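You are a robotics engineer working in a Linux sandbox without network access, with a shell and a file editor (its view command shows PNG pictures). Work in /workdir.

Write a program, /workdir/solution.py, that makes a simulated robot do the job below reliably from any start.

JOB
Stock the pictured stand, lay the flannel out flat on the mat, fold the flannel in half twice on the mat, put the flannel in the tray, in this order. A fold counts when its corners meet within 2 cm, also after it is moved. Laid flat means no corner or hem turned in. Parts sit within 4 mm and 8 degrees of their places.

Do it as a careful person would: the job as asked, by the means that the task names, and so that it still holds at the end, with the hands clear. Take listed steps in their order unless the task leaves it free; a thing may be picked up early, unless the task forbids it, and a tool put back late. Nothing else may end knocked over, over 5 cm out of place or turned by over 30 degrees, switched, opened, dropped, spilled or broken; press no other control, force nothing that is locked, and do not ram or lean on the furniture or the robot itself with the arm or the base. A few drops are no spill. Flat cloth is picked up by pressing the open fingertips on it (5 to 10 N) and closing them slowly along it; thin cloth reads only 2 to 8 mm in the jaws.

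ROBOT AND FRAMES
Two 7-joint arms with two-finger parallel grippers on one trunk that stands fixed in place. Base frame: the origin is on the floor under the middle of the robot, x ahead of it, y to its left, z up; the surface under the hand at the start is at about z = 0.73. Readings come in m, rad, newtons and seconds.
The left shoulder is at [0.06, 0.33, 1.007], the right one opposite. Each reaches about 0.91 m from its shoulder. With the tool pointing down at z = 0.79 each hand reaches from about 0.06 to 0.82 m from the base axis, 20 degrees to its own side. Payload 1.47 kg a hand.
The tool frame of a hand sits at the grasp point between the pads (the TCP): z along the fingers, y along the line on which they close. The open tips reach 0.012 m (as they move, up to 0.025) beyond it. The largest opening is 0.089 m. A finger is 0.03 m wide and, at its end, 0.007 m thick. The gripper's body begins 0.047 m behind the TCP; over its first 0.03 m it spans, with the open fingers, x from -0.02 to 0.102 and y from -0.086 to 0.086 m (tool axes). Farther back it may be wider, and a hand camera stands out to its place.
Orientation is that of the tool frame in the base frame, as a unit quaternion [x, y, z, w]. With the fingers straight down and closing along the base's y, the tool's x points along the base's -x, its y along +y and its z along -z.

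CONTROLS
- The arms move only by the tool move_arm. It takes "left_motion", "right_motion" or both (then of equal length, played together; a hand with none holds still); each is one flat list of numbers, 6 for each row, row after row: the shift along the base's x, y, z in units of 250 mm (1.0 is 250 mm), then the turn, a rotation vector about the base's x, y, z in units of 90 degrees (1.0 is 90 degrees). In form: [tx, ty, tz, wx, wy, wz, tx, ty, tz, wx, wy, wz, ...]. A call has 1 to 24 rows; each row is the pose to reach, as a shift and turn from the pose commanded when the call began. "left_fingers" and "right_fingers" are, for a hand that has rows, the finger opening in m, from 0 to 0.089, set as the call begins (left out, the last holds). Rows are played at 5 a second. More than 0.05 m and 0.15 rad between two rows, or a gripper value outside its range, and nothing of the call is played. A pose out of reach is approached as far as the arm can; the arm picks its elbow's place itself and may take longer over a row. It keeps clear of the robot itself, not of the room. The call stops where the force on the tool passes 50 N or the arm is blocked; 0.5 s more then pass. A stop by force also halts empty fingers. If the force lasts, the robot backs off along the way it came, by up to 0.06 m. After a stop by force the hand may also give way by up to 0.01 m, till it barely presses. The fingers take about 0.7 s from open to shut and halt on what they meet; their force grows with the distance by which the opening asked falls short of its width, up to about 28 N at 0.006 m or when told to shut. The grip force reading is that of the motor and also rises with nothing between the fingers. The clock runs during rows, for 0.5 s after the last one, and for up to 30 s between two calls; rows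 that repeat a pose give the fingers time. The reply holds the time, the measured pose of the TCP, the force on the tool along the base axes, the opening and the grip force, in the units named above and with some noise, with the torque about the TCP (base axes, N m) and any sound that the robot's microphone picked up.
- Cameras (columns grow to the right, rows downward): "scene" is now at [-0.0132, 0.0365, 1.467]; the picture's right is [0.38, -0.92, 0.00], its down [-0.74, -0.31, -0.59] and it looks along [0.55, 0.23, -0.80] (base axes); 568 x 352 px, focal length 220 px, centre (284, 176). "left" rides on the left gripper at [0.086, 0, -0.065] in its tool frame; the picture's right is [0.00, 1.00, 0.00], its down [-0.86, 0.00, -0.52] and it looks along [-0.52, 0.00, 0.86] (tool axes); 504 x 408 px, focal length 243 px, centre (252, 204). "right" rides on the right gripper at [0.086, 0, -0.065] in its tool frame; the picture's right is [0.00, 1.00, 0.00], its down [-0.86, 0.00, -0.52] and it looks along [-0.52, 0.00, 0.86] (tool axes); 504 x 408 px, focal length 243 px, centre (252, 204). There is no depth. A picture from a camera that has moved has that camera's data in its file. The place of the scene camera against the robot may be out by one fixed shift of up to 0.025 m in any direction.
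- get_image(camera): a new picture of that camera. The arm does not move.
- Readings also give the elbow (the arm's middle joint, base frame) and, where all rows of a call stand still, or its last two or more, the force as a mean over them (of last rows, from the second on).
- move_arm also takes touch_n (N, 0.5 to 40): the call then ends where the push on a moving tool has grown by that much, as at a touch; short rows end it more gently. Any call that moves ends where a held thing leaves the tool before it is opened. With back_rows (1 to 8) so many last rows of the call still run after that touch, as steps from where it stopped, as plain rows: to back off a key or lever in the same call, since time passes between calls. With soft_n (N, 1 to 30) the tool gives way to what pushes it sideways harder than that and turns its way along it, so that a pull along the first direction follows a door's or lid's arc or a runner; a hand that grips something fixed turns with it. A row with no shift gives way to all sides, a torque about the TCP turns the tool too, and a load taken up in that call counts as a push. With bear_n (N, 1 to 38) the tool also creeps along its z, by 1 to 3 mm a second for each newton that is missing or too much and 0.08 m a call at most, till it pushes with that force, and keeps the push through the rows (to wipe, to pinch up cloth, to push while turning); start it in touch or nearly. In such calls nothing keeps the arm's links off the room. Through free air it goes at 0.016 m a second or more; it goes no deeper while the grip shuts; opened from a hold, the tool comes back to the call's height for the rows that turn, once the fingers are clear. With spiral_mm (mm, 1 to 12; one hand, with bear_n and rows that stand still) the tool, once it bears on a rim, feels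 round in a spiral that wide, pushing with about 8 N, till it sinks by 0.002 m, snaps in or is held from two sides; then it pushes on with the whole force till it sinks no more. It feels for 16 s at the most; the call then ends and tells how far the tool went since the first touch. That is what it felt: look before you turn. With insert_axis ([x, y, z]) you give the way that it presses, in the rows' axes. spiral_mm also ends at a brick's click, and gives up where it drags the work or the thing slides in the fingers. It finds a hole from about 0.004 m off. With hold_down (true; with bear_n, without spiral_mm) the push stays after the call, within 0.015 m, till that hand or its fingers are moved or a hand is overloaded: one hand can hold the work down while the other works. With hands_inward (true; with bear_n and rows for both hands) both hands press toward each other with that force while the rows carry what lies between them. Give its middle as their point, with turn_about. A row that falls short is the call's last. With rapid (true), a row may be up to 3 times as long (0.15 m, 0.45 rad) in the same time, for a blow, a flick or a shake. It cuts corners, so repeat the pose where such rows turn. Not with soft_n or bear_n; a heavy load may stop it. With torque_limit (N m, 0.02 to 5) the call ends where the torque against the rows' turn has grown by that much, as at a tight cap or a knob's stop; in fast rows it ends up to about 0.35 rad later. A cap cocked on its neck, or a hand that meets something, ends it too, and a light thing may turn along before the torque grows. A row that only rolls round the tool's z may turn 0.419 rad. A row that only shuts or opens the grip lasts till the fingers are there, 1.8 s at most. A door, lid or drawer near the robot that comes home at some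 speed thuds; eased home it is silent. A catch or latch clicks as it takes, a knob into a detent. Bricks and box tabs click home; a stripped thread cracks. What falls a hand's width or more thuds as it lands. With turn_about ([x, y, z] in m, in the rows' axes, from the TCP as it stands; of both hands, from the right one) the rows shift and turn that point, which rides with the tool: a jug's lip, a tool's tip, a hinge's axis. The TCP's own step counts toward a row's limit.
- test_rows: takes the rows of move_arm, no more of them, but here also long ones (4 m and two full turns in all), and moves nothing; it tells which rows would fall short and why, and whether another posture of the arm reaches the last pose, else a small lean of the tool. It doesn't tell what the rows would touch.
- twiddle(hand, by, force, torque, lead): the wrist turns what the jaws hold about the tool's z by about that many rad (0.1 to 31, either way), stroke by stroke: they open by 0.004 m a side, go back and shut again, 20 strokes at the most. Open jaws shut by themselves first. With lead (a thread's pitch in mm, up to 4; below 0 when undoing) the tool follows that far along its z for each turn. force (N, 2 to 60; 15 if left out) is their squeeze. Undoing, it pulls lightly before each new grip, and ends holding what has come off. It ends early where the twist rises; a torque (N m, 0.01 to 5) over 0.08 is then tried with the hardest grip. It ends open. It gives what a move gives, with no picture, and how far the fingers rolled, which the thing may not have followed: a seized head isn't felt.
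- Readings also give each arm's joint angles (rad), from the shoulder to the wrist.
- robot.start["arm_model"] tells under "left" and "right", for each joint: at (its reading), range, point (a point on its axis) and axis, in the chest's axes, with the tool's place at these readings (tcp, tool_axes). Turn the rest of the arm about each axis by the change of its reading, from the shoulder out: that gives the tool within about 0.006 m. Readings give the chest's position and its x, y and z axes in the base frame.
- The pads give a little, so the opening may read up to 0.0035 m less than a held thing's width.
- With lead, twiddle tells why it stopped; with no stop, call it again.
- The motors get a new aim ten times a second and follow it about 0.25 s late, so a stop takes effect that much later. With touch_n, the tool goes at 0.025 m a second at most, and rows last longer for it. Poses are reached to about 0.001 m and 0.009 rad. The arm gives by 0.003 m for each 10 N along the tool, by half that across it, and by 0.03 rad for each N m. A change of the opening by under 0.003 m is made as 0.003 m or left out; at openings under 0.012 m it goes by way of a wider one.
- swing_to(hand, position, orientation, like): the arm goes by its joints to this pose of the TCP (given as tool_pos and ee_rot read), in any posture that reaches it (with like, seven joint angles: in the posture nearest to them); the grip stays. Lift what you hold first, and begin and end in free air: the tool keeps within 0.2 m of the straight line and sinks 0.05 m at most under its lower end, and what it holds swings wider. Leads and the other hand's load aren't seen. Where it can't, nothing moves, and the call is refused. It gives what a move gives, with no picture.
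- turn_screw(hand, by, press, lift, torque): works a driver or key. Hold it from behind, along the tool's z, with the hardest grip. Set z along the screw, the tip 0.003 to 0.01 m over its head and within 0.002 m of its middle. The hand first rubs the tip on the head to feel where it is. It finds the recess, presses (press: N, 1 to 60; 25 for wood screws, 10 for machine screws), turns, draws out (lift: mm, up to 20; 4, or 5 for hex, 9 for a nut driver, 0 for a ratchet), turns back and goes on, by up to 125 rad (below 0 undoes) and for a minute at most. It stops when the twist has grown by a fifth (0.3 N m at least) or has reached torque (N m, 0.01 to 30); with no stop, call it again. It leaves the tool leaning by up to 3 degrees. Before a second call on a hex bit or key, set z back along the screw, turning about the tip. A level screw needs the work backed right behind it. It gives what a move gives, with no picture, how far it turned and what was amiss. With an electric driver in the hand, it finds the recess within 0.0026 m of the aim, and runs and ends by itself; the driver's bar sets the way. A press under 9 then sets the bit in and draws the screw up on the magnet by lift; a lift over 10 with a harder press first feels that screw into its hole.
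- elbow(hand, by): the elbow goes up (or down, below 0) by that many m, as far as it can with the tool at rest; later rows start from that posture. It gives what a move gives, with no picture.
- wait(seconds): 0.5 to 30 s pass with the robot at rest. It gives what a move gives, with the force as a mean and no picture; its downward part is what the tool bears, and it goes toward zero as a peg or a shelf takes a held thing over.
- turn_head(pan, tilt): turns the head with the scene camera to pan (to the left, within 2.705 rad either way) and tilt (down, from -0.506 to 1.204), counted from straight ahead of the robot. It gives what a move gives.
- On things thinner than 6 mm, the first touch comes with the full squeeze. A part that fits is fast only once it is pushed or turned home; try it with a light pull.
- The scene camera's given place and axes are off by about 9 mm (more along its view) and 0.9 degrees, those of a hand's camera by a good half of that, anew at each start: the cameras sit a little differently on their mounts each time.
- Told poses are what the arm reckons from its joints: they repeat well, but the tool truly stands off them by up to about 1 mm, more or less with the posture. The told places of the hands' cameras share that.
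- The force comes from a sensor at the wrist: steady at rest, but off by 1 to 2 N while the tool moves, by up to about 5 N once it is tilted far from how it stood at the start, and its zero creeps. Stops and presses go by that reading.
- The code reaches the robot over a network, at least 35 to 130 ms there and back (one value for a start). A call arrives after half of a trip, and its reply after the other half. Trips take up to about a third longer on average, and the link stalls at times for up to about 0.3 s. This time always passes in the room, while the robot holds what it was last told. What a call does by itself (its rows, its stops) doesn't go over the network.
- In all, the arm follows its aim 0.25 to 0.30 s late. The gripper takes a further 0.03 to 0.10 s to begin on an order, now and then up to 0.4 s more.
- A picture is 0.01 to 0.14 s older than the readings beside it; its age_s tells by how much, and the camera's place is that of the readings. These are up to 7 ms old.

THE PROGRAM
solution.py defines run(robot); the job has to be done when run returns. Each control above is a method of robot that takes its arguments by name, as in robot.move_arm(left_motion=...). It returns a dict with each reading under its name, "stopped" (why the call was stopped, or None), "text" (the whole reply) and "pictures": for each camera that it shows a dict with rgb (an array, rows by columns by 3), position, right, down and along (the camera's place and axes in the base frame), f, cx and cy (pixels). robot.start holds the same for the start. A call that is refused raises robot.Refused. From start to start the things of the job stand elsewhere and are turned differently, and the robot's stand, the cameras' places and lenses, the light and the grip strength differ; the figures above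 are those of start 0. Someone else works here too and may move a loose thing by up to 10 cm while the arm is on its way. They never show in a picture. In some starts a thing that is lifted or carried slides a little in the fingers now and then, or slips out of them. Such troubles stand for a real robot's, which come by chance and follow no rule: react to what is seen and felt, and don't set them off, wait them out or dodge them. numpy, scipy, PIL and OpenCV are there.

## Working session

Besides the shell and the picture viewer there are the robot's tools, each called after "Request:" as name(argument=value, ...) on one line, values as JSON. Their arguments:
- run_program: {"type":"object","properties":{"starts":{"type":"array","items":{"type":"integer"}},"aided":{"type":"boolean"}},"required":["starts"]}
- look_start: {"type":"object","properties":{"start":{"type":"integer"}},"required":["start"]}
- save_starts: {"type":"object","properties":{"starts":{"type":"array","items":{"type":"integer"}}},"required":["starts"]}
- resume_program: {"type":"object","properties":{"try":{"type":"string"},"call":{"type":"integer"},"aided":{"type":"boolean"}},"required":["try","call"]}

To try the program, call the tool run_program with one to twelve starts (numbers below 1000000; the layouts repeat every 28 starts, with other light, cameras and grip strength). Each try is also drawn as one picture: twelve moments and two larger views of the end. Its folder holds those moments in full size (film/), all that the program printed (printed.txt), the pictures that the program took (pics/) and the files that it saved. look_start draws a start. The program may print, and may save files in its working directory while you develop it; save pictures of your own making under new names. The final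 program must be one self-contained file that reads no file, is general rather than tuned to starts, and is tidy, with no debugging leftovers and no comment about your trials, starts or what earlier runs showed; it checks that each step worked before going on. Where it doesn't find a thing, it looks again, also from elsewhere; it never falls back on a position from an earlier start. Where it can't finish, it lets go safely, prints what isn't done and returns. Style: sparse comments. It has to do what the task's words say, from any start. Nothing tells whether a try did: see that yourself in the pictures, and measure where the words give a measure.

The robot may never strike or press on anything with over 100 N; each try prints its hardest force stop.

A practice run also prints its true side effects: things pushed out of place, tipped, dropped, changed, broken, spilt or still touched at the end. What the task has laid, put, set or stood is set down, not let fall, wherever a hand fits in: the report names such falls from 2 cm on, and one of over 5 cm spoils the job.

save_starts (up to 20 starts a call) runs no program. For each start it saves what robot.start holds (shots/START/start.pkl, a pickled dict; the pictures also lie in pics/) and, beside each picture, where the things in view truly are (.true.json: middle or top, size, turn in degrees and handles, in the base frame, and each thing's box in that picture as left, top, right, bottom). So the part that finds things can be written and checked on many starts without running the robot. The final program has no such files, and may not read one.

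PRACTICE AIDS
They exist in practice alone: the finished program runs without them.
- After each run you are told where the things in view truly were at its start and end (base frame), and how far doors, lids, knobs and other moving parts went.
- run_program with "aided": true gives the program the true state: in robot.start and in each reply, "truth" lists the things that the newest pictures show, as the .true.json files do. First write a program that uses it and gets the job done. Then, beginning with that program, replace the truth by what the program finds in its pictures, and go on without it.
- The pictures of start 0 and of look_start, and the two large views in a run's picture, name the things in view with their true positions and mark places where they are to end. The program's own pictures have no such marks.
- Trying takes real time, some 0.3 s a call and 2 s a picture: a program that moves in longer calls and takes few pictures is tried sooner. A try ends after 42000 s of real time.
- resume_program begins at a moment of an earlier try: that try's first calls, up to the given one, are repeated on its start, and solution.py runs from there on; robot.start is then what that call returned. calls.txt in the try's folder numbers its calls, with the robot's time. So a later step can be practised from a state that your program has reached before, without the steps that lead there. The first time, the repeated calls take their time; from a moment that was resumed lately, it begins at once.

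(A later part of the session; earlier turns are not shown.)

```bash
cd /workdir && cat dev/lg.sh; for s in 60 6 7 10; do echo "=== $s"; dev/lg.sh 019_start$s 190; done
```

```text
#!/bin/bash
# lg.sh run [width]: compact cloth log
sed -n '/^wall/,$p' /workdir/runs/$1/log.txt | tail -n +2 | sed 's/np.float64//g; s/array//g' | python3 -c "
import sys,re
for l in sys.stdin:
    l=re.sub(r'(\.\d\d\d)\d+',r'\1',l); l=re.sub(r' +',' ',l); l=l.replace('0.','.') if 0 else l
    print(l[:${2:-200}].rstrip())"
=== 60
tray 0.586 [[-0.1 2.8 -0. ] t0.0/0 y-0.1]
tray again 0.728 [ 0.001 -0.001 -0. ] goal [ 0. -0.042 0. ] 0.099
tray grip 0.002 [-0.15 -0.79 -0.24]
tray slid 0.002 [-0.09 1.36 0.45] [ 0.000 0.000 -0.000]
tray 0.599 [[-3.1 -0.4 -0. ] t0.0/0 y-0.4]
tray 0.619 [[-3.3 2.8 -0. ] t0.0/0 y-0.5]
outline 0.280 uneven 242.5 [0.186 0.248] open 0.27 top 0.792 own 355,250,1 403,199,1 561,151,1 536,344,2
spot [-0.02 0.03] 0.0
choose 3.40 [('right', ([0.357, 0.246]), (-2.46), np.True_, 'c0[-3, 4, 1]'), ('left', ([0.536, 0.343]), (-2.08), np.True_, 'c3[-1, 0, 2]')]
near right [0.880 5.398] c0[-4, -2, 1]
 press right 2.8 0.02 3.76 True
 press right -0.2 0.09 5.7 True
pinch right 0.001
near left [1.066 0.935] c3[-2, 0, 2]
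 press left -0.2 0.02 2.88 True
pinch left 0.002
stretched 0.190 0.267 [ 0. -2.1 -0.4] [-0.1 2.1 0.2] 0.002 0.001
hang open 0.09 top 1.085 own 724,97,327 692,144,18 694,440,36 697,418,341 [([0.697, 0.407, 1.068]), ([0.697, 0.142, 1.079])] [0.002, 0.001]
laid open 0.97 top 0.755 own 340,94,1 669,125,8 642,454,1 341,417,9 [([0.342 , 0.407 , 0.738]), ([0.343 , 0.143, 0.738])] [0.002, 0.001]
outline 1.001 uneven 13.8 [0.338 0.340] open 0.99 top 0.745 own 341,90,1 666,134,8 624,465,1 324,411,1
spot [-0.02 0.03] 0.0
choose 2.25 [('right', ([0.340, 0.087 ]), (-4.49), np.True_, 'c0[0, 3, 1]'), ('left', ([0.307, 0.415]), (-1.55), np.True_, 'c3[16, -5, 1]')]
near right [-1.046 0.961] c0[1, 2, 1]
 press right -0.4 0.02 3.43 True
pinch right 0.002
near left [ -3.197 -17.846] c3[15, -2, 1]
 press left -0.4 0.02 3.51 True
pinch left 0.002
stretched 0.283 0.302 [ 0.2 -2.6 -0.2] [0.2 2.4 0. ] 0.002 0.002
hang open 0.1 top 1.096 own 698,115,346 697,125,47 678,455,55 696,416,336 [([0.696, 0.424, 1.069]), ([0.698, 0.126 , 1.078])] [0.002, 0.002]
laid open 0.92 top 0.763 own 342,115,9 643,129,9 627,462,1 342,415,8 [([0.343, 0.423, 0.739]), ([0.342, 0.126, 0.738])] [0.002, 0.002]
outline 0.989 uneven 20.3 [0.340 0.337] open 0.97 top 0.745 own 318,108,1 644,129,9 625,463,1 326,422,1
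spot [-0.02 0.03] 0.0
choose 1.51 [('left', ([0.647, 0.122]), (-6.28), np.True_, 'c1[-3, 7, 9]'), ('right', ([0.321, 0.105]), (-3.07), np.True_, 'c0[-4, 3, 1]')]
near left [-0.649 4.345] c1[-2, 2, 9]
 press left -0.1 0.02 3.29 True
pinch left 0.002
near right [-2.920 -7.765 ] c0[0, 6, 1]
 press right -0.1 0.02 3.15 True
pinch right 0.002
stretched 0.304 0.316 [ 0. -3.1 -0.2] [ 0.6 3. -0.1] 0.002 0.002
hang open 0.07 top 1.096 own 698,109,347 696,442,339 692,426,32 700,115,57 [([0.696, 0.431, 1.068]), ([0.698, 0.118, 1.077])] [0.002, 0.002]
laid open 0.92 top 0.776 own 343,109,9 358,444,32 652,438,1 636,117,20 [([0.358, 0.433, 0.759]), ([0.342, 0.119 , 0.739 ])] [0.003, 0.002]
outline 1.016 uneven 2.2 [0.338 0.343] open 1.0 top 0.75 own 309,107,7 314,438,6 650,438,1 636,118,20
fold plan 0.677 0.17 [(([0.641, 0.104]), (-3.14), (0.0)), (([0.305, 0.104]), (-0.0), (0.0))]
near right [1.248 5.209] c0[2, -3, 7]
 press right 0.1 0.02 3.11 True
pinch right 0.002
near left [-0.623 14.273] c3[-6, -2, 20]
 press left 0.1 0.02 3.41 True
pinch left 0.002
targets {'left': ([0.005, 0.003]), 'right': ([0.009, 0.009])} ['c2[-2, 1, 1]', 'c1[-2, 0, 6]']
over open 0.46 top 0.771 own 321,248,19 324,282,1 653,276,1 629,240,41 [([0.638, 0.240, 0.739]), ([0.328, 0.248, 0.739])] [0.002, 0.002]
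outline 0.502 uneven 179.6 [0.173 0.351] open 0.5 top 0.748 own 325,296,12 319,280,1 648,282,1 633,293,1
fold plan 0.119 0 [(([0.309 , 0.293]), (-1.57), (0.0)), (([0.309 , 0.120]), (-4.71), (0.0))]
near right [3.321 8.8 ] c1[7, 151, 1]
 press right -0.5 0.05 1.03 True
 press right -0.4 0.05 5.53 True
pinch right 0.003
near left [ 5.927 -12.326] c0[0, 6, 10]
 press left -0.0 0.05 0.14 True
 press left -0.3 0.05 5.87 True
pinch left 0.010
targets {'left': ([-0.027 , -0.002]), 'right': ([-0.006, 0.014])} ['c3[1, -1, 1]', 'c2[-8, 146, 1]']
over open 0.26 top 0.776 own 593,293,17 553,234,15 646,282,1 635,291,2 [([0.597, 0.277, 0.743]), ([0.618, 0.148, 0.747 ])] [0.010, 0.003]
outline 0.255 uneven 249.4 [0.178 0.168] open 0.27 top 0.758 own 646,307,10 571,236,15 661,283,1 653,295,1
tray 0.547 [[-3.4 3.1 -0. ] t0.0/0 y-0.4]
stow plan 0.069 -0.007
near right [-0.837 7.662] c1[60, 121, 15]
 press right 0.0 0.08 0.95 True
 press right -0.1 0.08 5.38 True
pinch right 0.003
near left [ 7.370 -14.962] c1[78, -35, 15]
 press left 0.0 0.08 -0.11 True
 press left -0.2 0.08 5.78 True
pinch left 0.012
tray from above 0.665 [[ 1.2 -0.5 -0. ] t0.0/0 y-0.6] open 0.07 top 0.958 own 579,28,62 597,2,117 570,3,42 565,13,54
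in open 0.22 top 0.78 own 576,16,21 544,-9,35 561,-8,10 560,3,5 [([ 0.446, -0.008, 0.745]), ([ 0.445, -0.140, 0.747])] [0.012, 0.003]
outline 0.268 uneven 245.2 [0.183 0.175] open 0.26 top 0.77 own 569,18,21 523,-4,26 565,-10,9 560,3,5
DONE 517.7
=== 6
tray 0.544 [[ 5.1 1.1 -0. ] t0.0/0 y0.1]
tray again 0.788 [ 0.001 0.000 -0. ] goal [ 0. -0.031 0. ] 0.100
tray grip 0.002 [-0.43 -1.01 0.42]
tray slid 0.002 [0.13 1.1 0.49] [ 0.000 0.000 -0.000]
tray 0.570 [[4.2 1.8 0. ] t0.0/0 y-0.6]
outline 0.208 uneven 265.4 [0.213 0.183] open 0.2 top 0.81 own 323,209,5 383,177,1 542,162,1 477,338,2
spot [-0.005 0.015] 0.0
choose 2.12 [('right', ([0.324, 0.205]), (-2.78), np.False_, 'c0[-2, 4, 5]'), ('left', ([0.481 , 0.337]), (-2.0), np.True_, 'c3[-4, 0, 2]')]
near right [-4.881 -2.098] c0[3, 6, 5]
 press right -0.5 0.02 2.76 False
pinch right 0.001
near left [-1.197 0.322] c3[-3, 0, 3]
 press left -0.2 0.02 3.2 True
pinch left 0.009
stretched 0.197 0.318 [ 0.5 -1.5 0.2] [-0.2 1.1 -0.1] 0.009 0.001
hang open 0.15 top 1.103 own 661,42,348 636,104,59 645,411,122 661,356,338 [([0.663, 0.366, 1.065]), ([0.664, 0.052, 1.071])] [0.009, 0.001]
laid open 0.77 top 0.774 own 309,42,15 566,103,1 537,421,1 307,356,12 [([0.310, 0.366, 0.738]), ([0.309, 0.053, 0.737])] [0.009, 0.001]
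outline 0.883 uneven 53.6 [0.335 0.331] open 0.87 top 0.761 own 280,40,1 590,119,11 515,417,19 256,330,1
spot [-0.005 0.015] 0.0
choose 1.67 [('left', ([0.516, 0.422]), (-1.32), np.True_, 'c2[-2, -5, 19]'), ('right', ([0.596, 0.117]), (-4.3), np.True_, 'c1[-6, 2, 11]')]
near left None c2[-2, -5, 19]
near left None c2[-2, -5, 19]
outline 0.883 uneven 54.0 [0.334 0.331] open 0.87 top 0.761 own 280,40,1 590,119,11 515,417,19 256,330,1
spot [-0.005 0.015] 0.0
choose 1.85 [('right', ([0.279, 0.037 ]), (-2.87), np.True_, 'c0[1, 3, 1]'), ('left', ([0.596, 0.116]), (-2.59), np.True_, 'c1[-7, 2, 11]')]
near right [2.890 1.627] c0[-2, 1, 1]
 press right -0.3 0.02 3.66 True
pinch right 0.002
near left [-7.105 -4.242] c1[0, 4, 11]
 press left 0.1 0.02 3.1 True
pinch left 0.002
stretched 0.283 0.307 [ 0.3 -2.5 -0.2] [0.4 2.4 0. ] 0.002 0.002
hang open 0.08 top 1.09 own 665,44,343 665,367,352 682,367,34 672,55,54 [([0.664, 0.361, 1.064]), ([0.665, 0.057, 1.074 ])] [0.002, 0.002]
laid open 0.9 top 0.756 own 309,44,8 310,367,26 611,383,3 598,59,11 [([0.309 , 0.361, 0.737]), ([0.309 , 0.058, 0.737])] [0.002, 0.002]
outline 1.006 uneven 6.4 [0.340 0.338] open 0.99 top 0.743 own 279,46,11 276,376,3 611,383,3 598,59,11
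fold plan 0.264 0.13 [(([0.605, 0.055]), (-3.1), (0.0)), (([0.275, 0.042]), (0.04), (0.0))]
near right [6.110 5.198] c0[-3, -2, 11]
 press right -0.5 0.02 3.91 True
pinch right 0.002
near left [4.160 4.851] c3[-14, -3, 11]
 press left 0.3 0.02 3.04 True
pinch left 0.002
targets {'left': ([-0.003, -0.000]), 'right': ([ 0.001, -0.001])} ['c2[0, 1, 3]', 'c1[-5, 0, 3]']
over open 0.49 top 0.76 own 270,218,10 273,250,1 608,256,5 577,223,27 [([0.593, 0.223, 0.739]), ([0.288, 0.219, 0.738])] [0.002, 0.002]
outline 0.498 uneven 182.0 [0.172 0.344] open 0.5 top 0.748 own 279,271,16 277,270,1 610,255,3 586,261,1
fold plan 0.009 0 [(([0.270, 0.271]), (-1.6), (0.0)), (([0.265, 0.099]), (-4.74), (0.0))]
near right [2.015 5.920] c1[9, 165, 1]
 press right -0.3 0.05 0.97 True
 press right -0.4 0.05 5.66 True
pinch right 0.003
near left [ 7.777 -1.949] c1[-5, -6, 1]
 press left -0.4 0.05 0.1 True
 press left -0.5 0.05 5.82 True
pinch left 0.004
targets {'left': ([-0.009, -0.009 ]), 'right': ([-0.005, 0.012])} ['c2[2, -2, 3]', 'c2[2, 149, 3]']
over open 0.25 top 0.775 own 567,250,16 568,257,14 608,252,2 587,260,1 [([0.568, 0.249, 0.743 ]), ([0.568, 0.108, 0.743])] [0.004, 0.003]
outline 0.264 uneven 246.6 [0.173 0.177] open 0.27 top 0.753 own 615,258,16 595,258,23 608,253,1 592,264,1
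tray 0.595 [[ 3.2 1.8 -0. ] t0.0/0 y-0.8]
stow plan 0.0 -0.049
near right [ 6.640 -2.863] c1[146, 168, 23]
 press right -0.1 0.08 0.82 True
 press right -0.3 0.08 5.33 True
pinch right 0.004
near left [ 0.423 -14.897] c3[149, 9, 1]
 press left 0.2 0.08 0.16 True
 press left -0.2 0.08 5.01 True
pinch left 0.004
tray from above 0.670 [[ 4.1 1.5 -0. ] t0.0/0 y-0.2] open 0.07 top 0.948 own 527,-80,45 539,-76,78 510,-67,41 513,-56,69
in open 0.24 top 0.771 own 523,-74,5 490,-70,25 493,-57,6 483,-49,5 [([ 0.372, -0.073, 0.748]), ([ 0.367 , -0.209, 0.746])] [0.004, 0.004]
outline 0.270 uneven 244.5 [0.175 0.191] open 0.28 top 0.755 own 522,-77,6 472,-59,25 494,-57,6 484,-50,5
DONE 422.5
=== 7
tray 0.575 [[ 0.5 -1.3 -0. ] t0.0/0 y0.2]
tray again 0.688 [ 0.003 0.000 -0. ] goal [0. 0. 0.] -0.199
tray grip 0.002 [ 0.21 -0.35 0.19]
tray slid 0.003 [-0.17 -0.18 0.38] [-0.000 0.000 0.000]
tray 0.612 [[ 0.9 -0.4 -0. ] t0.0/0 y0.0]
outline 0.331 uneven 224.3 [0.205 0.256] open 0.32 top 0.79 own 364,293,1 414,239,1 568,157,1 560,377,1
spot [-0.015 0.01 ] 0.0
choose 3.38 [('right', ([0.363, 0.291 ]), (-2.66), np.True_, 'c0[1, 2, 1]'), ('left', ([0.559 , 0.378]), (-2.35), np.True_, 'c3[1, -2, 1]')]
near right [4.267 1.356] c0[-3, 1, 1]
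 press right 0.4 0.02 3.43 True
pinch right 0.003
near left [4.496 1.998] c3[0, -2, 1]
 press left -0.9 0.02 2.53 True
pinch left 0.002
stretched 0.200 0.268 [-0.1 -2.5 -0.4] [0.1 1.6 0.3] 0.002 0.003
hang open 0.09 top 1.094 own 654,154,345 666,182,83 665,429,33 652,446,339 [([0.652, 0.436, 1.065]), ([0.653, 0.171, 1.078])] [0.002, 0.003]
laid open 0.79 top 0.758 own 298,155,9 551,143,4 603,447,1 298,446,10 [([0.297, 0.436, 0.737]), ([0.298, 0.172, 0.738])] [0.002, 0.003]
outline 0.857 uneven 47.9 [0.324 0.322] open 0.85 top 0.759 own 268,153,1 544,139,4 588,454,1 283,442,1
spot [-0.015 0.01 ] 0.0
choose 1.25 [('left', ([0.588, 0.453]), (-1.63), np.True_, 'c2[0, 0, 1]'), ('right', ([0.545, 0.135]), (-4.76), np.True_, 'c1[-2, 4, 4]')]
near left [-0.386 0.367] c2[0, 0, 1]
 press left -1.0 0.02 2.96 True
pinch left 0.002
near right [-0.538 1.524] c1[-1, 2, 5]
 press right -0.3 0.02 3.25 True
pinch right 0.002
stretched 0.296 0.315 [ 0.3 -3.4 -0.3] [ 0.2 3.3 -0.5] 0.002 0.002
hang open 0.06 top 1.093 own 657,124,47 646,143,361 654,472,338 659,447,37 [([0.652, 0.461 , 1.065]), ([0.653, 0.147, 1.078])] [0.002, 0.002]
laid open 0.91 top 0.754 own 601,132,1 299,148,23 299,472,11 595,461,13 [([0.297, 0.460, 0.738]), ([0.298, 0.149, 0.737])] [0.002, 0.002]
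outline 1.025 uneven 4.5 [0.342 0.345] open 0.98 top 0.743 own 601,132,1 266,139,2 267,469,11 595,461,13
fold plan 0.747 0.17 [(([0.605, 0.134 ]), (-3.15), (0.0)), (([0.266, 0.137]), (-0.01), (0.0))]
near right [ 2.869 -3.74 ] c1[-4, 5, 2]
 press right -0.4 0.02 2.9 True
pinch right 0.002
near left [-9.410 -5.371] c0[0, -2, 1]
 press left -0.6 0.02 2.24 True
 press left -0.8 0.02 6.26 True
pinch left 0.002
targets {'left': ([-0.010, 0.004]), 'right': ([0.006, 0.005])} ['c3[3, -4, 12]', 'c2[-3, 0, 10]']
over open 0.51 top 0.757 own 596,268,11 266,276,10 265,309,6 598,295,8 [([0.584, 0.267, 0.739]), ([0.280, 0.277 , 0.738])] [0.002, 0.002]
outline 0.507 uneven 170.6 [0.17 0.344] open 0.52 top 0.747 own 596,301,14 268,301,17 264,309,1 599,295,4
fold plan 0.493 0 [(([0.262, 0.310]), (-1.59), (0.0)), (([0.258, 0.140]), (-4.74), (0.0))]
near right [ 2.139 -0.111] c1[8, 160, 17]
 press right -0.7 0.05 0.68 True
 press right -0.8 0.05 5.32 True
pinch right 0.003
near left None c1[-8, -35, 15]
near left None c1[-8, -35, 15]
outline 0.480 uneven 184.5 [0.168 0.337] open 0.49 top 0.747 own 581,295,14 253,291,17 249,291,1 584,290,4
Traceback (most recent call last):
 File "solution.py", line 2022, in run
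 Folder(bench).run()
 ~~~~~~~~~~~~~~~~~^^
 File "solution.py", line 1927, in run
 raise Trouble("second fold")
<run_path>.Trouble: second fold

=== 10
tray 0.503 [[-0.3 -1.1 -0. ] t0.0/0 y-1.1]
tray again 0.682 [-0.001 0.000 0. ] goal [0. 0. 0.] -0.199
tray grip 0.003 [-0.44 0.27 0.19]
tray slid 0.003 [-0.18 -0.28 0.24] [-0.000 -0.000 -0.000]
tray 0.522 [[-0.2 2.3 -0. ] t0.0/0 y-0.9]
leaflet 0.719 [[-2.3 -8.9 -0.5] t0.0/0 y-0.8] [0.798 0.167 0.862] -0.239
pushes [(([0.706, 0.323, 0.785 ]), -0.640, ([ 0.194, -0.047])), (([0.642, 0.071, 0.784 ]), -0.240, ([ 0.34 , -0.083]))]
pushed False [0. 0.2 0.1] [-0.4 0. -0.2]
leaflet now [[-18.3 -5.9 -0.5] t0.0/0 y-2.8]
outline 0.312 uneven 238.4 [0.202 0.242] open 0.3 top 0.796 own 439,368,16 483,309,1 604,194,1 647,417,1
spot [-0.025 0.035] 0.0
choose 6.31 None
draw in left [0.446 0.359] [0.344 0.28 ]
near left [1.443 3.310] c0[-9, 5, 16]
 press left -0.9 0.02 4.09 False
pinch left 0.003
outline 0.380 uneven 207.8 [0.242 0.296] open 0.36 top 0.789 own 312,253,4 424,312,8 615,195,1 538,422,2
spot [-0.025 0.035] 0.0
choose 3.40 [('right', ([0.311, 0.247 ]), (-2.32), np.True_, 'c0[0, 6, 4]'), ('left', ([0.537, 0.424]), (-2.48), np.True_, 'c3[0, -2, 2]')]
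near right [ -1.973 -15.590] c0[2, 22, 4]
 press right -1.0 0.02 3.23 False
pinch right 0.001
near left [ 0.953 -0.955] c3[-1, -1, 2]
 press left -0.3 0.02 3.01 True
pinch left 0.002
stretched 0.271 0.319 [-0.1 -1.6 -0.1] [-0.1 2. -0.5] 0.002 0.001
hang open 0.07 top 1.103 own 691,180,353 665,170,52 693,493,33 692,496,340 [([0.692, 0.486, 1.068]), ([0.692, 0.172, 1.079])] [0.002, 0.001]
laid open 0.91 top 0.766 own 337,181,10 605,179,1 642,500,1 337,495,21 [([0.337, 0.487, 0.746]), ([0.336, 0.173 , 0.738])] [0.002, 0.001]
outline 0.993 uneven 17.6 [0.344 0.337] open 0.97 top 0.746 own 299,175,2 607,177,1 636,503,1 330,492,1
spot [-0.025 0.035] 0.0
choose 2.36 [('left', ([0.312, 0.500]), (-1.63), np.True_, 'c3[17, -8, 1]'), ('right', ([0.297, 0.169]), (-4.59), np.True_, 'c0[1, 6, 2]')]
near left [ 1.549 -3.710] c3[16, -5, 1]
 press left -0.5 0.02 3.3 True
pinch left 0.012
near right [-3.523 9.316] c0[5, -5, 2]
 press right -0.3 0.02 2.91 True
pinch right 0.002
stretched 0.289 0.302 [-0.1 -2.2 -0.2] [-0.6 2.2 -0.1] 0.012 0.002
hang open 0.09 top 1.099 own 694,163,347 685,163,56 692,493,48 688,485,333 [([0.691, 0.479, 1.067]), ([0.693, 0.180, 1.081])] [0.012, 0.002]
laid open 0.92 top 0.757 own 336,163,10 640,175,1 629,508,1 333,486,5 [([0.337 , 0.479, 0.738]), ([0.336, 0.180, 0.737])] [0.012, 0.002]
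outline 1.001 uneven 12.1 [0.340 0.341] open 0.99 top 0.746 own 309,155,1 637,183,1 615,516,1 310,482,1
fold plan 1.280 0.17 [(([0.637, 0.179]), (-3.07), (0.325)), (([0.311, 0.155]), (0.08), (0.0))]
near right [-5.886 0.306] c0[3, 0, 1]
 press right -0.4 0.02 3.28 True
pinch right 0.003
near left [-10.666 -1.885] c1[-2, 0, 1]
 press left -0.5 0.02 2.66 True
pinch left 0.002
targets {'left': ([ 0.003, -0.000]), 'right': ([-0.009, 0.006])} ['c2[-1, 1, 1]', 'c3[-1, -1, 1]']
over open 0.51 top 0.756 own 306,297,10 619,316,11 628,349,1 293,325,1 [([0.598, 0.314, 0.739]), ([0.315, 0.297, 0.739])] [0.002, 0.003]
outline 0.504 uneven 170.7 [0.171 0.342] open 0.51 top 0.746 own 300,329,16 621,349,16 627,352,1 292,325,1
fold plan 0.199 0.04 [(([0.287, 0.332]), (-1.51), (0.0)), (([0.298, 0.160]), (-4.65), (0.0))]
near right [ 2.155 12.800] c3[-8, 151, 1]
 press right -0.8 0.05 1.26 True
 press right -0.8 0.05 5.93 True
pinch right 0.012
near left [ 2.578 -5.901] c0[2, -2, 14]
 press left 0.3 0.05 -0.01 True
 press left -0.6 0.05 4.94 True
pinch left 0.010
targets {'left': ([-0.007, -0.003]), 'right': ([-0.006, -0.002])} ['c2[2, -3, 1]', 'c1[-17, 164, 17]']
over open 0.26 top 0.767 own 542,330,37 577,345,14 583,346,1 436,217,18 [([0.546, 0.324, 0.742]), ([0.557 , 0.196, 0.746])] [0.010, 0.012]
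outline 0.255 uneven 249.6 [0.174 0.170] open 0.26 top 0.751 own 584,338,7 577,347,10 583,346,1 446,214,15
tray 0.558 [[-0.3 3.2 0. ] t0.0/0 y-2.7]
stow plan 0.039 0.005
near right [ 0.111 -0.522] c3[8, 59, 15]
 press right -0.4 0.08 0.48 True
 press right -0.5 0.08 5.54 True
pinch right 0.002
near left [ 0.943 -9.528] c3[45, -107, 34]
 press left 2.5 0.08 0.07 True
 press left -0.3 0.08 3.58 True
pinch left 0.004
tray from above 0.553 [[ 1.9 0.9 -0. ] t0.0/0 y-0.4] open 0.07 top 0.945 own 564,26,50 564,29,49 551,42,47 564,20,66
in open 0.22 top 0.77 own 551,36,11 541,44,11 541,48,5 538,36,20 [([0.416 , 0.018 , 0.746]), ([ 0.422, -0.123 , 0.745])] [0.004, 0.002]
outline 0.268 uneven 245.1 [0.177 0.179] open 0.27 top 0.754 own 551,29,11 543,40,14 544,45,5 525,36,19
DONE 491.4
```

```bash
cd /workdir && for s in 3 14 23 22; do echo "=== $s"; dev/lg.sh 019_start$s 170; done
```

```text
=== 3
tray 0.608 [[ 0.4 3.2 -0. ] t0.0/0 y0.6]
tray again 0.834 [ 0.002 0.000 -0. ] goal [ 0. -0.010 0. ] 0.099
tray grip 0.002 [-0.38 -0.92 0.2 ]
tray slid 0.003 [0.25 0.39 0.35] [-0.000 0.000 -0.000]
tray 0.596 [[ 0.3 2.5 -0. ] t0.0/0 y0.3]
leaflet 0.721 [[-1.2 -4.6 -0.5] t0.0/0 y0.1] [0.690 0.113 0.862] -0.119
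pushes [(([0.580, 0.257, 0.785 ]), -6.003, ([ 0.198, -0.023])), (([ 0.550, -0.000, 0.785 ]), -0.120, ([ 0.198, -0.023]))]
pushed False [0.2 0.5 0.2] [0. 0. 0.1]
leaflet now [[-8.2 -4.6 -0.5] t0.0/0 y-0.9]
outline 0.210 uneven 264.5 [0.202 0.186] open 0.21 top 0.822 own 339,211,5 400,179,1 556,175,1 456,347,1
spot [-0.04 0.045] -0.1
choose 2.53 [('right', ([0.335, 0.207]), (-2.89), np.False_, 'c0[4, 3, 5]'), ('left', ([0.452, 0.350]), (-1.57), np.True_, 'c3[3, -3, 1]')]
near right [-0.033 -0.187] c0[4, 4, 5]
 press right -1.0 0.02 2.65 False
pinch right 0.002
near left None c3[3, -3, 1]
 press left -0.1 0.02 3.56 True
pinch left 0.003
stretched 0.177 0.318 [-0.3 -1.9 0.1] [ 0.3 2.4 -0.3] 0.003 0.002
hang open 0.12 top 1.1 own 606,58,360 627,107,88 630,411,159 635,373,330 [([0.641, 0.374, 1.064]), ([0.610, 0.061, 1.07 ])] [0.003, 0.002]
laid open 0.72 top 0.776 own 257,95,29 511,103,5 508,437,1 281,408,8 [([0.287, 0.408, 0.742]), ([0.256, 0.097, 0.738])] [0.003, 0.002]
outline 0.770 uneven 77.0 [0.335 0.294 ] open 0.76 top 0.767 own 272,98,9 512,103,5 508,437,1 249,354,1
spot [-0.04 0.045] -0.1
choose 0.87 [('left', ([0.504, 0.436]), (-1.43), np.True_, 'c2[4, 1, 1]'), ('right', ([0.511, 0.101]), (-4.76), np.True_, 'c1[1, 1, 5]')]
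near left [ 1.767 -0.368] c2[2, 1, 1]
 press left -0.9 0.02 2.47 True
 press left -0.9 0.02 5.97 True
pinch left 0.002
near right [1.407 4.011] c1[0, -1, 5]
 press right 0.0 0.02 3.32 True
pinch right 0.003
stretched 0.301 0.312 [ 0. -2.1 0.1] [ 0.5 2.7 -0.1] 0.002 0.003
hang open 0.07 top 1.087 own 609,41,40 607,63,355 644,384,337 638,368,35 [([0.641, 0.371, 1.065 ]), ([0.610, 0.064, 1.070])] [0.002, 0.003]
laid open 0.92 top 0.758 own 556,54,1 259,99,23 290,418,12 584,383,14 [([0.287, 0.405, 0.741]), ([0.257, 0.100, 0.737])] [0.002, 0.003]
outline 1.011 uneven 1.6 [0.339 0.341] open 1.0 top 0.744 own 556,54,1 226,93,2 259,421,13 584,383,14
spot [-0.04 0.045] -0.1
choose 1.74 [('left', ([0.252, 0.422]), (-1.28), np.True_, 'c2[6, -1, 13]'), ('right', ([0.223, 0.088]), (-4.77), np.True_, 'c1[2, 5, 2]')]
near left [ 5.480 -3.976] c2[1, 3, 13]
 press left -0.8 0.02 3.02 True
pinch left 0.003
near right [-3.358 17.266] c1[0, 5, 1]
 press right -0.7 0.02 2.63 True
pinch right 0.002
stretched 0.297 0.309 [-0.3 -2.3 -0.1] [0.5 2.6 0.2] 0.003 0.002
hang open 0.12 top 1.083 own 615,58,39 611,63,340 642,374,351 647,383,61 [([0.640, 0.369, 1.065 ]), ([0.611, 0.065, 1.069])] [0.003, 0.002]
laid open 0.88 top 0.758 own 554,60,1 257,99,9 291,408,27 561,392,14 [([0.287, 0.405, 0.741]), ([0.257 , 0.101, 0.738])] [0.003, 0.002]
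outline 0.961 uneven 15.6 [0.338 0.335] open 0.95 top 0.75 own 554,60,1 224,97,1 255,415,16 562,392,14
spot [-0.04 0.045] -0.1
choose 1.95 [('right', ([0.553 , 0.058]), (-0.06), np.True_, 'c0[1, 2, 1]'), ('left', ([0.221, 0.092]), (-3.33), np.True_, 'c1[2, 5, 1]')]
near right [1.125 3.224] c0[0, -2, 1]
 press right -0.3 0.02 3.08 True
pinch right 0.002
near left [ 8.800 -4.085] c1[1, 1, 1]
 press left -1.2 0.02 3.43 True
pinch left 0.002
stretched 0.295 0.312 [-0.5 -2.1 -0.1] [ 0.4 2.6 -0.5] 0.002 0.002
hang open 0.09 top 1.087 own 609,54,344 640,368,346 656,379,38 613,60,42 [([0.641 , 0.371, 1.065]), ([0.611, 0.064, 1.069])] [0.002, 0.002]
laid open 0.94 top 0.759 own 256,90,12 289,403,21 586,395,14 556,70,15 [([0.287, 0.406, 0.741 ]), ([0.257 , 0.100, 0.738])] [0.002, 0.002]
outline 0.991 uneven 11.5 [0.342 0.340] open 0.98 top 0.747 own 216,103,4 256,417,4 584,387,14 541,64,14
spot [-0.04 0.045] -0.1
choose 1.34 [('right', ([0.544, 0.058]), (-0.83), np.False_, 'c3[-3, 5, 14]'), ('left', ([0.585, 0.392]), (-1.75), np.True_, 'c2[-1, -6, 14]')]
near right [2.601 3.713] c3[-6, 1, 14]
 press right 0.6 0.02 3.12 False
pinch right 0.002
near left [ 7.965 -19.556] c2[3, 0, 10]
near left [ 7.949 -19.069] c2[3, -1, 10]
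Traceback (most recent call last):
 File "solution.py", line 2022, in run
 Folder(bench).run()
 ~~~~~~~~~~~~~~~~~^^
 File "solution.py", line 1916, in run
 outline = self.spread()
 File "solution.py", line 1811, in spread
 raise Trouble("the flannel could not be laid flat")
<run_path>.Trouble: the flannel could not be laid flat

=== 14
tray 0.679 [[-2.4 1.6 -0. ] t0.0/0 y-0.1]
tray again 0.809 [-0.001 0.000 -0. ] goal [ 0. -0.042 0. ] 0.099
tray grip 0.003 [-0.41 -1.16 -0.08]
tray slid 0.003 [-0.58 0.67 0.37] [-0.000 0.000 0.000]
tray 0.631 [[-2.4 1.6 -0. ] t0.0/0 y-0.1]
outline 0.256 uneven 249.1 [0.176 0.233] open 0.25 top 0.798 own 346,301,5 396,266,1 542,213,1 522,406,2
spot [-0.025 0.04 ] 0.0
choose 3.38 [('right', ([0.351, 0.304]), (-2.69), np.True_, 'c0[-5, -3, 5]'), ('left', ([0.520, 0.405]), (-1.93), np.True_, 'c3[2, 0, 2]')]
near right [-11.077 2.854] c0[6, -6, 5]
 press right -0.5 0.02 2.53 True
pinch right 0.002
near left [1.485 0.519] c3[0, 0, 2]
 press left 0.7 0.02 2.92 True
pinch left 0.002
stretched 0.203 0.318 [ 0.3 -1.6 -0.1] [-0.1 1.5 -0.4] 0.002 0.002
hang open 0.11 top 1.108 own 614,110,357 624,195,80 575,447,133 606,416,266 [([0.619, 0.442 , 1.065]), ([0.619, 0.128, 1.073])] [0.002, 0.001]
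laid open 0.71 top 0.774 own 265,111,25 544,204,4 449,452,1 328,423,1 [([0.266, 0.442, 0.740]), ([0.264, 0.128, 0.738])] [0.002, 0.001]
outline 0.785 uneven 97.5 [0.321 0.337] open 0.79 top 0.759 own 222,114,1 538,219,4 429,463,1 296,428,1
spot [-0.025 0.04 ] 0.0
choose 1.56 [('left', ([0.540, 0.217]), (-2.73), np.True_, 'c1[-2, 2, 4]'), ('right', ([0.221, 0.116]), (-3.03), np.True_, 'c0[0, -3, 1]')]
near left [-0.425 -0.172] c1[-2, 2, 4]
 press left -0.3 0.02 2.57 True
pinch left 0.003
near right [ 5.442 -4.016] c0[-1, -2, 1]
 press right -0.2 0.02 3.09 True
pinch right 0.002
stretched 0.297 0.307 [ 0.2 -3. -0.4] [0.4 2.6 0. ] 0.003 0.002
hang open 0.09 top 1.086 own 620,121,344 620,449,338 629,437,34 637,121,44 [([0.619, 0.436, 1.065 ]), ([0.619, 0.133, 1.073])] [0.003, 0.002]
laid open 0.94 top 0.755 own 265,122,9 264,449,11 567,449,6 561,117,1 [([0.264, 0.437, 0.738 ]), ([0.264, 0.133, 0.738 ])] [0.003, 0.002]
outline 0.997 uneven 4.6 [0.338 0.338] open 1.0 top 0.742 own 236,119,8 234,449,10 567,449,6 561,117,1
fold plan 0.622 0.17 [(([0.563, 0.116]), (-3.14), (0.0)), (([0.233, 0.117]), (-0.0), (0.0))]
near right [4.725 0.906] c0[-2, 1, 8]
 press right -0.2 0.02 3.13 True
pinch right 0.003
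near left [-2.075 -1.505] c3[-1, 2, 1]
 press left -0.1 0.02 3.36 True
pinch left 0.003
targets {'left': ([0.001, 0.007]), 'right': ([0.013 , 0.014])} ['c2[1, 0, 6]', 'c1[-5, -2, 11]']
over open 0.52 top 0.762 own 241,265,10 237,296,8 570,289,7 554,258,11 [([0.556, 0.257, 0.740]), ([0.255, 0.265, 0.739])] [0.003, 0.003]
outline 0.485 uneven 174.0 [0.166 0.339] open 0.52 top 0.748 own 240,295,17 236,296,3 570,289,5 563,282,18
fold plan inf 0 None
outline 0.467 uneven 178.4 [0.164 0.337] open 0.52 top 0.748 own 240,295,17 236,296,3 570,289,5 563,282,18
Traceback (most recent call last):
 File "solution.py", line 2022, in run
 Folder(bench).run()
 ~~~~~~~~~~~~~~~~~^^
 File "solution.py", line 1927, in run
 raise Trouble("second fold")
<run_path>.Trouble: second fold

=== 23
tray 0.659 [[-0.6 1.3 -0. ] t0.0/0 y0.6]
tray again 0.716 [-0. 0.000 -0. ] goal [ 0. -0.042 0. ] -0.400
tray grip 0.002 [-1.03 -0.38 0.12]
tray slid 0.003 [ 0.04 0.6 -0.14] [-0.000 0.000 0. ]
tray 0.582 [[-3.4 -0.2 -0. ] t0.0/0 y0.7]
tray 0.514 [[-4.2 0.5 -0. ] t0.0/0 y0.3]
outline 0.287 uneven 238.9 [0.183 0.256] open 0.28 top 0.794 own 331,265,15 385,204,1 553,174,1 542,380,1
spot [-0.02 0.035] 0.0
choose 2.89 [('right', ([0.336, 0.258]), (-2.87), np.False_, 'c0[-5, 7, 15]'), ('left', ([0.541, 0.380]), (-2.48), np.True_, 'c3[1, -1, 1]')]
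near right [-17.497 0.356] c0[12, 6, 15]
 press right -1.3 0.02 2.74 False
pinch right 0.001
near left [2.462 0.691] c3[-2, -1, 1]
 press left 0.2 0.02 3.86 True
pinch left 0.002
stretched 0.234 0.317 [ 0. -2.4 0. ] [ 0. 2.4 -0.4] 0.002 0.001
hang open 0.09 top 1.102 own 641,70,357 655,81,62 629,393,31 645,398,336 [([0.646, 0.387, 1.065]), ([0.647, 0.073, 1.071])] [0.002, 0.001]
laid open 0.82 top 0.771 own 291,71,25 525,77,1 560,400,1 290,396,9 [([0.290, 0.386, 0.738 ]), ([0.290, 0.073, 0.738])] [0.002, 0.001]
outline 0.912 uneven 35.7 [0.343 0.315] open 0.9 top 0.751 own 242,75,1 523,81,1 545,408,1 277,393,1
spot [-0.02 0.035] 0.0
choose 0.60 [('left', ([0.561, 0.408]), (-1.58), np.True_, 'c2[-17, 0, 1]'), ('right', ([0.541, 0.061]), (-4.8), np.True_, 'c1[-19, 19, 1]')]
near left [-0.8 0.744] c2[-16, -1, 1]
 press left 0.3 0.02 3.84 True
pinch left 0.002
near right [-2.413 20.74 ] c1[-17, -1, 1]
 press right -0.5 0.02 3.02 True
pinch right 0.002
stretched 0.300 0.304 [-0.1 -3. -0.4] [ 0. 2.6 -0.5] 0.002 0.002
hang open 0.07 top 1.1 own 640,31,81 658,66,336 646,387,317 646,358,55 [([0.646, 0.380, 1.065]), ([0.646, 0.079, 1.073])] [0.002, 0.002]
laid open 0.82 top 0.767 own 542,29,1 302,68,2 308,387,3 562,358,12 [([0.291, 0.380, 0.737]), ([0.291 , 0.080, 0.739])] [0.003, 0.002]
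outline 0.904 uneven 35.9 [0.34 0.304] open 0.9 top 0.752 own 539,27,1 267,63,22 302,386,3 562,358,12
spot [-0.02 0.035] 0.0
choose 0.33 [('right', ([0.236, 0.051]), (-4.82), np.True_, 'c1[30, 11, 22]'), ('left', ([0.268, 0.388]), (-1.61), np.True_, 'c2[33, -2, 3]')]
near right [1.254 4.311] c1[29, 7, 22]
 press right -0.4 0.02 3.25 True
pinch right 0.002
near left [-1.271 2.684] c2[33, -5, 3]
 press left -0.3 0.02 3.17 True
pinch left 0.007
stretched 0.304 0.318 [-0.4 -1. -1. ] [ 0.2 1.5 -0.7] 0.007 0.002
hang open 0.09 top 1.108 own 657,53,74 631,87,378 649,396,335 665,381,71 [([0.646, 0.387, 1.064]), ([0.646, 0.073, 1.072])] [0.007, 0.002]
laid open 0.85 top 0.778 own 561,59,1 291,87,48 294,394,9 556,392,11 [([0.291, 0.386, 0.738]), ([0.291, 0.073, 0.737])] [0.007, 0.002]
outline 0.909 uneven 35.7 [0.343 0.305] open 0.91 top 0.764 own 557,67,1 273,82,34 264,394,6 539,400,12
spot [-0.02 0.035] 0.0
choose 1.45 [('right', ([0.556, 0.067]), (-4.7), np.True_, 'c0[0, -1, 1]'), ('left', ([0.542, 0.401]), (-1.45), np.True_, 'c3[-4, -2, 12]')]
near right [ 0.316 -0.8 ] c0[0, 0, 1]
 press right -0.2 0.02 2.89 True
pinch right 0.002
near left [-1.452 -3.971 ] c3[-1, 0, 11]
 press left 0.3 0.02 3.52 True
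pinch left 0.002
stretched 0.303 0.310 [-0.9 -2.6 -1.4] [ 0.3 2.9 -0.7] 0.002 0.002
hang open 0.09 top 1.094 own 647,64,344 626,71,42 631,398,39 646,382,364 [([0.645, 0.383, 1.065]), ([0.646, 0.076, 1.074 ])] [0.002, 0.002]
laid open 0.85 top 0.767 own 293,65,8 528,83,1 551,410,1 291,381,37 [([0.291, 0.383, 0.737]), ([0.291, 0.077, 0.737])] [0.002, 0.002]
outline 0.937 uneven 30.2 [0.345 0.318] open 0.92 top 0.747 own 259,68,11 526,83,1 551,409,1 254,393,1
spot [-0.02 0.035] 0.0
choose 1.48 [('right', ([0.254, 0.064]), (-4.69), np.True_, 'c0[5, 3, 11]'), ('left', ([0.251, 0.394]), (-1.38), np.True_, 'c3[2, -2, 1]')]
near right [3.363 5.130] c0[1, -2, 11]
 press right -0.7 0.02 3.57 True
pinch right 0.002
near left [-0.262 -0.911] c3[2, 0, 1]
 press left -0.1 0.02 4.14 True
pinch left 0.003
stretched 0.304 0.316 [-0.9 -3.1 -1.4] [-0.2 3.1 -0.5] 0.003 0.002
hang open 0.08 top 1.088 own 640,60,357 623,79,23 634,408,35 646,399,336 [([0.646, 0.387, 1.065 ]), ([0.646, 0.073, 1.071])] [0.003, 0.002]
laid open 0.9 top 0.756 own 292,61,25 545,88,1 558,415,1 290,396,10 [([0.290, 0.385 , 0.738]), ([0.291, 0.074, 0.738])] [0.003, 0.002]
Traceback (most recent call last):
 File "solution.py", line 2022, in run
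 Folder(bench).run()
 ~~~~~~~~~~~~~~~~~^^
 File "solution.py", line 1916, in run
 outline = self.spread()
 File "solution.py", line 1811, in spread
 raise Trouble("the flannel could not be laid flat")
<run_path>.Trouble: the flannel could not be laid flat

=== 22
tray 0.539 [[-13.2 2.1 -0. ] t0.0/0 y0.3]
tray again 0.534 [-0.002 0.001 0. ] goal [0. 0. 0.] 0.200
tray grip 0.002 [-0.15 -0.32 0.31]
tray slid 0.003 [0.1 0.02 0.63] [ 0.000 0.000 -0.000]
tray 0.515 [[ 2.5 1.3 -0. ] t0.0/0 y-1.2]
leaflet 0.699 [[ -4.6 -10.4 -0.5] t0.0/0 y-1.6] [0.725 0.020 0.862] -0.149
pushes [(([0.619, 0.168, 0.785 ]), -6.033, ([ 0.197, -0.029])), (([ 0.581, -0.089, 0.785 ]), -0.149, ([ 0.197, -0.029]))]
pushed False [ 0.9 0.4 -0.5] [-0.2 -0.3 -0.1]
leaflet now [[-17.6 -9.4 -0.5] t0.0/0 y-3.6]
outline 0.271 uneven 263.3 [0.199 0.248] open 0.27 top 0.795 own 307,129,4 361,61,3 498,1,1 481,194,1
spot [-0.035 0.01 ] 0.0
choose 5.54 [('right', ([0.304, 0.125 ]), (-3.48), np.False_, 'c0[3, 4, 4]'), ('left', ([0.478 , 0.193]), (-1.95), np.True_, 'c3[3, 1, 1]')]
near right [-5.060 1.6 ] c0[8, 2, 4]
 press right -0.9 0.02 2.02 False
 press right -1.1 0.02 5.77 False
pinch right 0.001
near left [2.380 2.221 ] c3[1, -1, 1]
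 press left -0.8 0.02 3.12 True
pinch left 0.002
stretched 0.196 0.310 [ 0.3 -3. 0.1] [ 0. 2.7 -0.4] 0.002 0.002
hang open 0.08 top 1.1 own 630,61,347 657,94,72 631,382,31 631,390,337 [([0.631, 0.379, 1.064]), ([0.631, 0.073, 1.072])] [0.002, 0.002]
!! 97 ['carry', 'lay'] ['stopped in row 4 (left hand): the force on the tool passed its limit at 67 N (the readings are from after the stop); the commanded pose is now th
outline 0.500 uneven 243.2 [0.437 0.221] open 0.5 top 0.766 own 306,59,3 557,70,20 591,391,11 458,209,7
spot [-0.035 0.01 ] 0.0
choose 6.08 [('left', ([0.591, 0.391]), (-1.57), np.True_, 'c2[0, 0, 11]'), ('right', ([0.553, 0.059]), (-5.28), np.True_, 'c1[4, 11, 20]')]
near left [-2.645 -0.778] c2[2, 1, 11]
 press left 0.3 0.02 3.28 True
pinch left 0.003
near right None c1[6, 12, 20]
 press right -0.2 0.02 3.27 True
pinch right 0.002
stretched 0.294 0.313 [ 0.3 -2.5 -0.7] [ 0. 2.5 -0.1] 0.003 0.002
hang open 0.12 top 1.092 own 622,50,45 626,75,362 633,394,335 651,374,83 [([0.632, 0.380, 1.065]), ([0.632, 0.071, 1.070])] [0.003, 0.002]
!! 148 ['carry', 'lay'] ['stopped in row 6 (left hand): the force on the tool passed its limit at 62 N (the readings are from after the stop); the commanded pose is now t
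outline 0.362 uneven 219.2 [0.336 0.173] open 0.37 top 0.769 own 652,93,1 578,81,19 583,384,11 526,384,19
spot [-0.035 0.01 ] 0.0
choose 5.34 [('left', ([0.414, 0.354 ]), (-1.2), np.True_, 'c3[112, 30, 19]'), ('right', ([0.541, 0.053]), (-4.57), np.True_, 'c1[36, 27, 19]')]
near left [ 5.372 -3.648] c3[106, 34, 19]
 press left -0.5 0.02 2.58 True
pinch left 0.002
near right [18.228 2.469] c1[7, 29, 20]
 press right 3.5 0.02 4.13 True
 press right 0.9 0.1 5.62 True
 press right -1.6 0.13 4.81 True
pinch right 0.003
stretched 0.304 0.318 [ 0.3 0.2 -0.4] [-0.4 -0.2 -0.3] 0.002 0.003
hang open 0.17 top 1.091 own 665,141,127 639,87,361 621,321,168 643,384,240 [([0.631, 0.383 , 1.065]), ([0.631, 0.069, 1.071])] [0.002, 0.003]
!! 198 ['carry', 'lay'] ['stopped in row 6 (left hand): the force on the tool passed its limit at 52 N (the readings are from after the stop); the commanded pose is now t
outline 0.425 uneven 192.7 [0.338 0.193] open 0.41 top 0.773 own 665,212,1 584,80,14 567,368,11 458,372,19
spot [-0.035 0.01 ] 0.0
choose 5.22 [('right', ([0.545, 0.048 ]), (-4.37), np.True_, 'c1[38, 32, 14]'), ('left', ([0.398, 0.352]), (-1.37), np.True_, 'c3[60, 20, 19]')]
near right [2.245 2.863] c1[36, 29, 14]
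 press right 0.6 0.02 2.89 True
pinch right 0.004
near left None c3[58, 19, 22]
near left None c3[58, 19, 22]
outline 0.441 uneven 187.1 [0.340 0.210] open 0.43 top 0.772 own 665,212,1 550,68,3 567,367,12 456,370,23
spot [-0.035 0.01 ] 0.0
choose 4.96 [('right', ([0.523, 0.033]), (-4.61), np.True_, 'c1[26, 34, 3]'), ('left', ([0.389, 0.341]), (-1.28), np.True_, 'c3[66, 28, 23]')]
near right [-2.097 12.341] c1[28, 22, 3]
 press right -0.2 0.02 3.01 True
pinch right 0.004
near left [ 14.969 -10.794] c3[51, 39, 23]
 press left -0.4 0.02 3.37 True
pinch left 0.004
stretched 0.284 0.319 [ 0.3 -1.1 -1.2] [0.3 1. 0.1] 0.004 0.004
hang open 0.14 top 1.11 own 649,158,121 632,74,342 647,319,207 633,411,284 [([0.632, 0.383, 1.064]), ([0.631, 0.069, 1.071])] [0.004, 0.004]
laid open 0.44 top 0.791 own 491,165,3 278,74,8 420,327,21 309,415,21 [([0.290, 0.384, 0.756]), ([0.277 , 0.069, 0.738])] [0.003, 0.004]
!! 277 ['carry', 'release'] ['stopped in row 4 (left hand): the force on the tool passed its limit at 60 N (the readings are from after the stop); the commanded pose is n
Traceback (most recent call last):
 File "solution.py", line 2022, in run
 Folder(bench).run()
 ~~~~~~~~~~~~~~~~~^^
 File "solution.py", line 1916, in run
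 outline = self.spread()
 File "solution.py", line 1811, in spread
 raise Trouble("the flannel could not be laid flat")
<run_path>.Trouble: the flannel could not be laid flat
```

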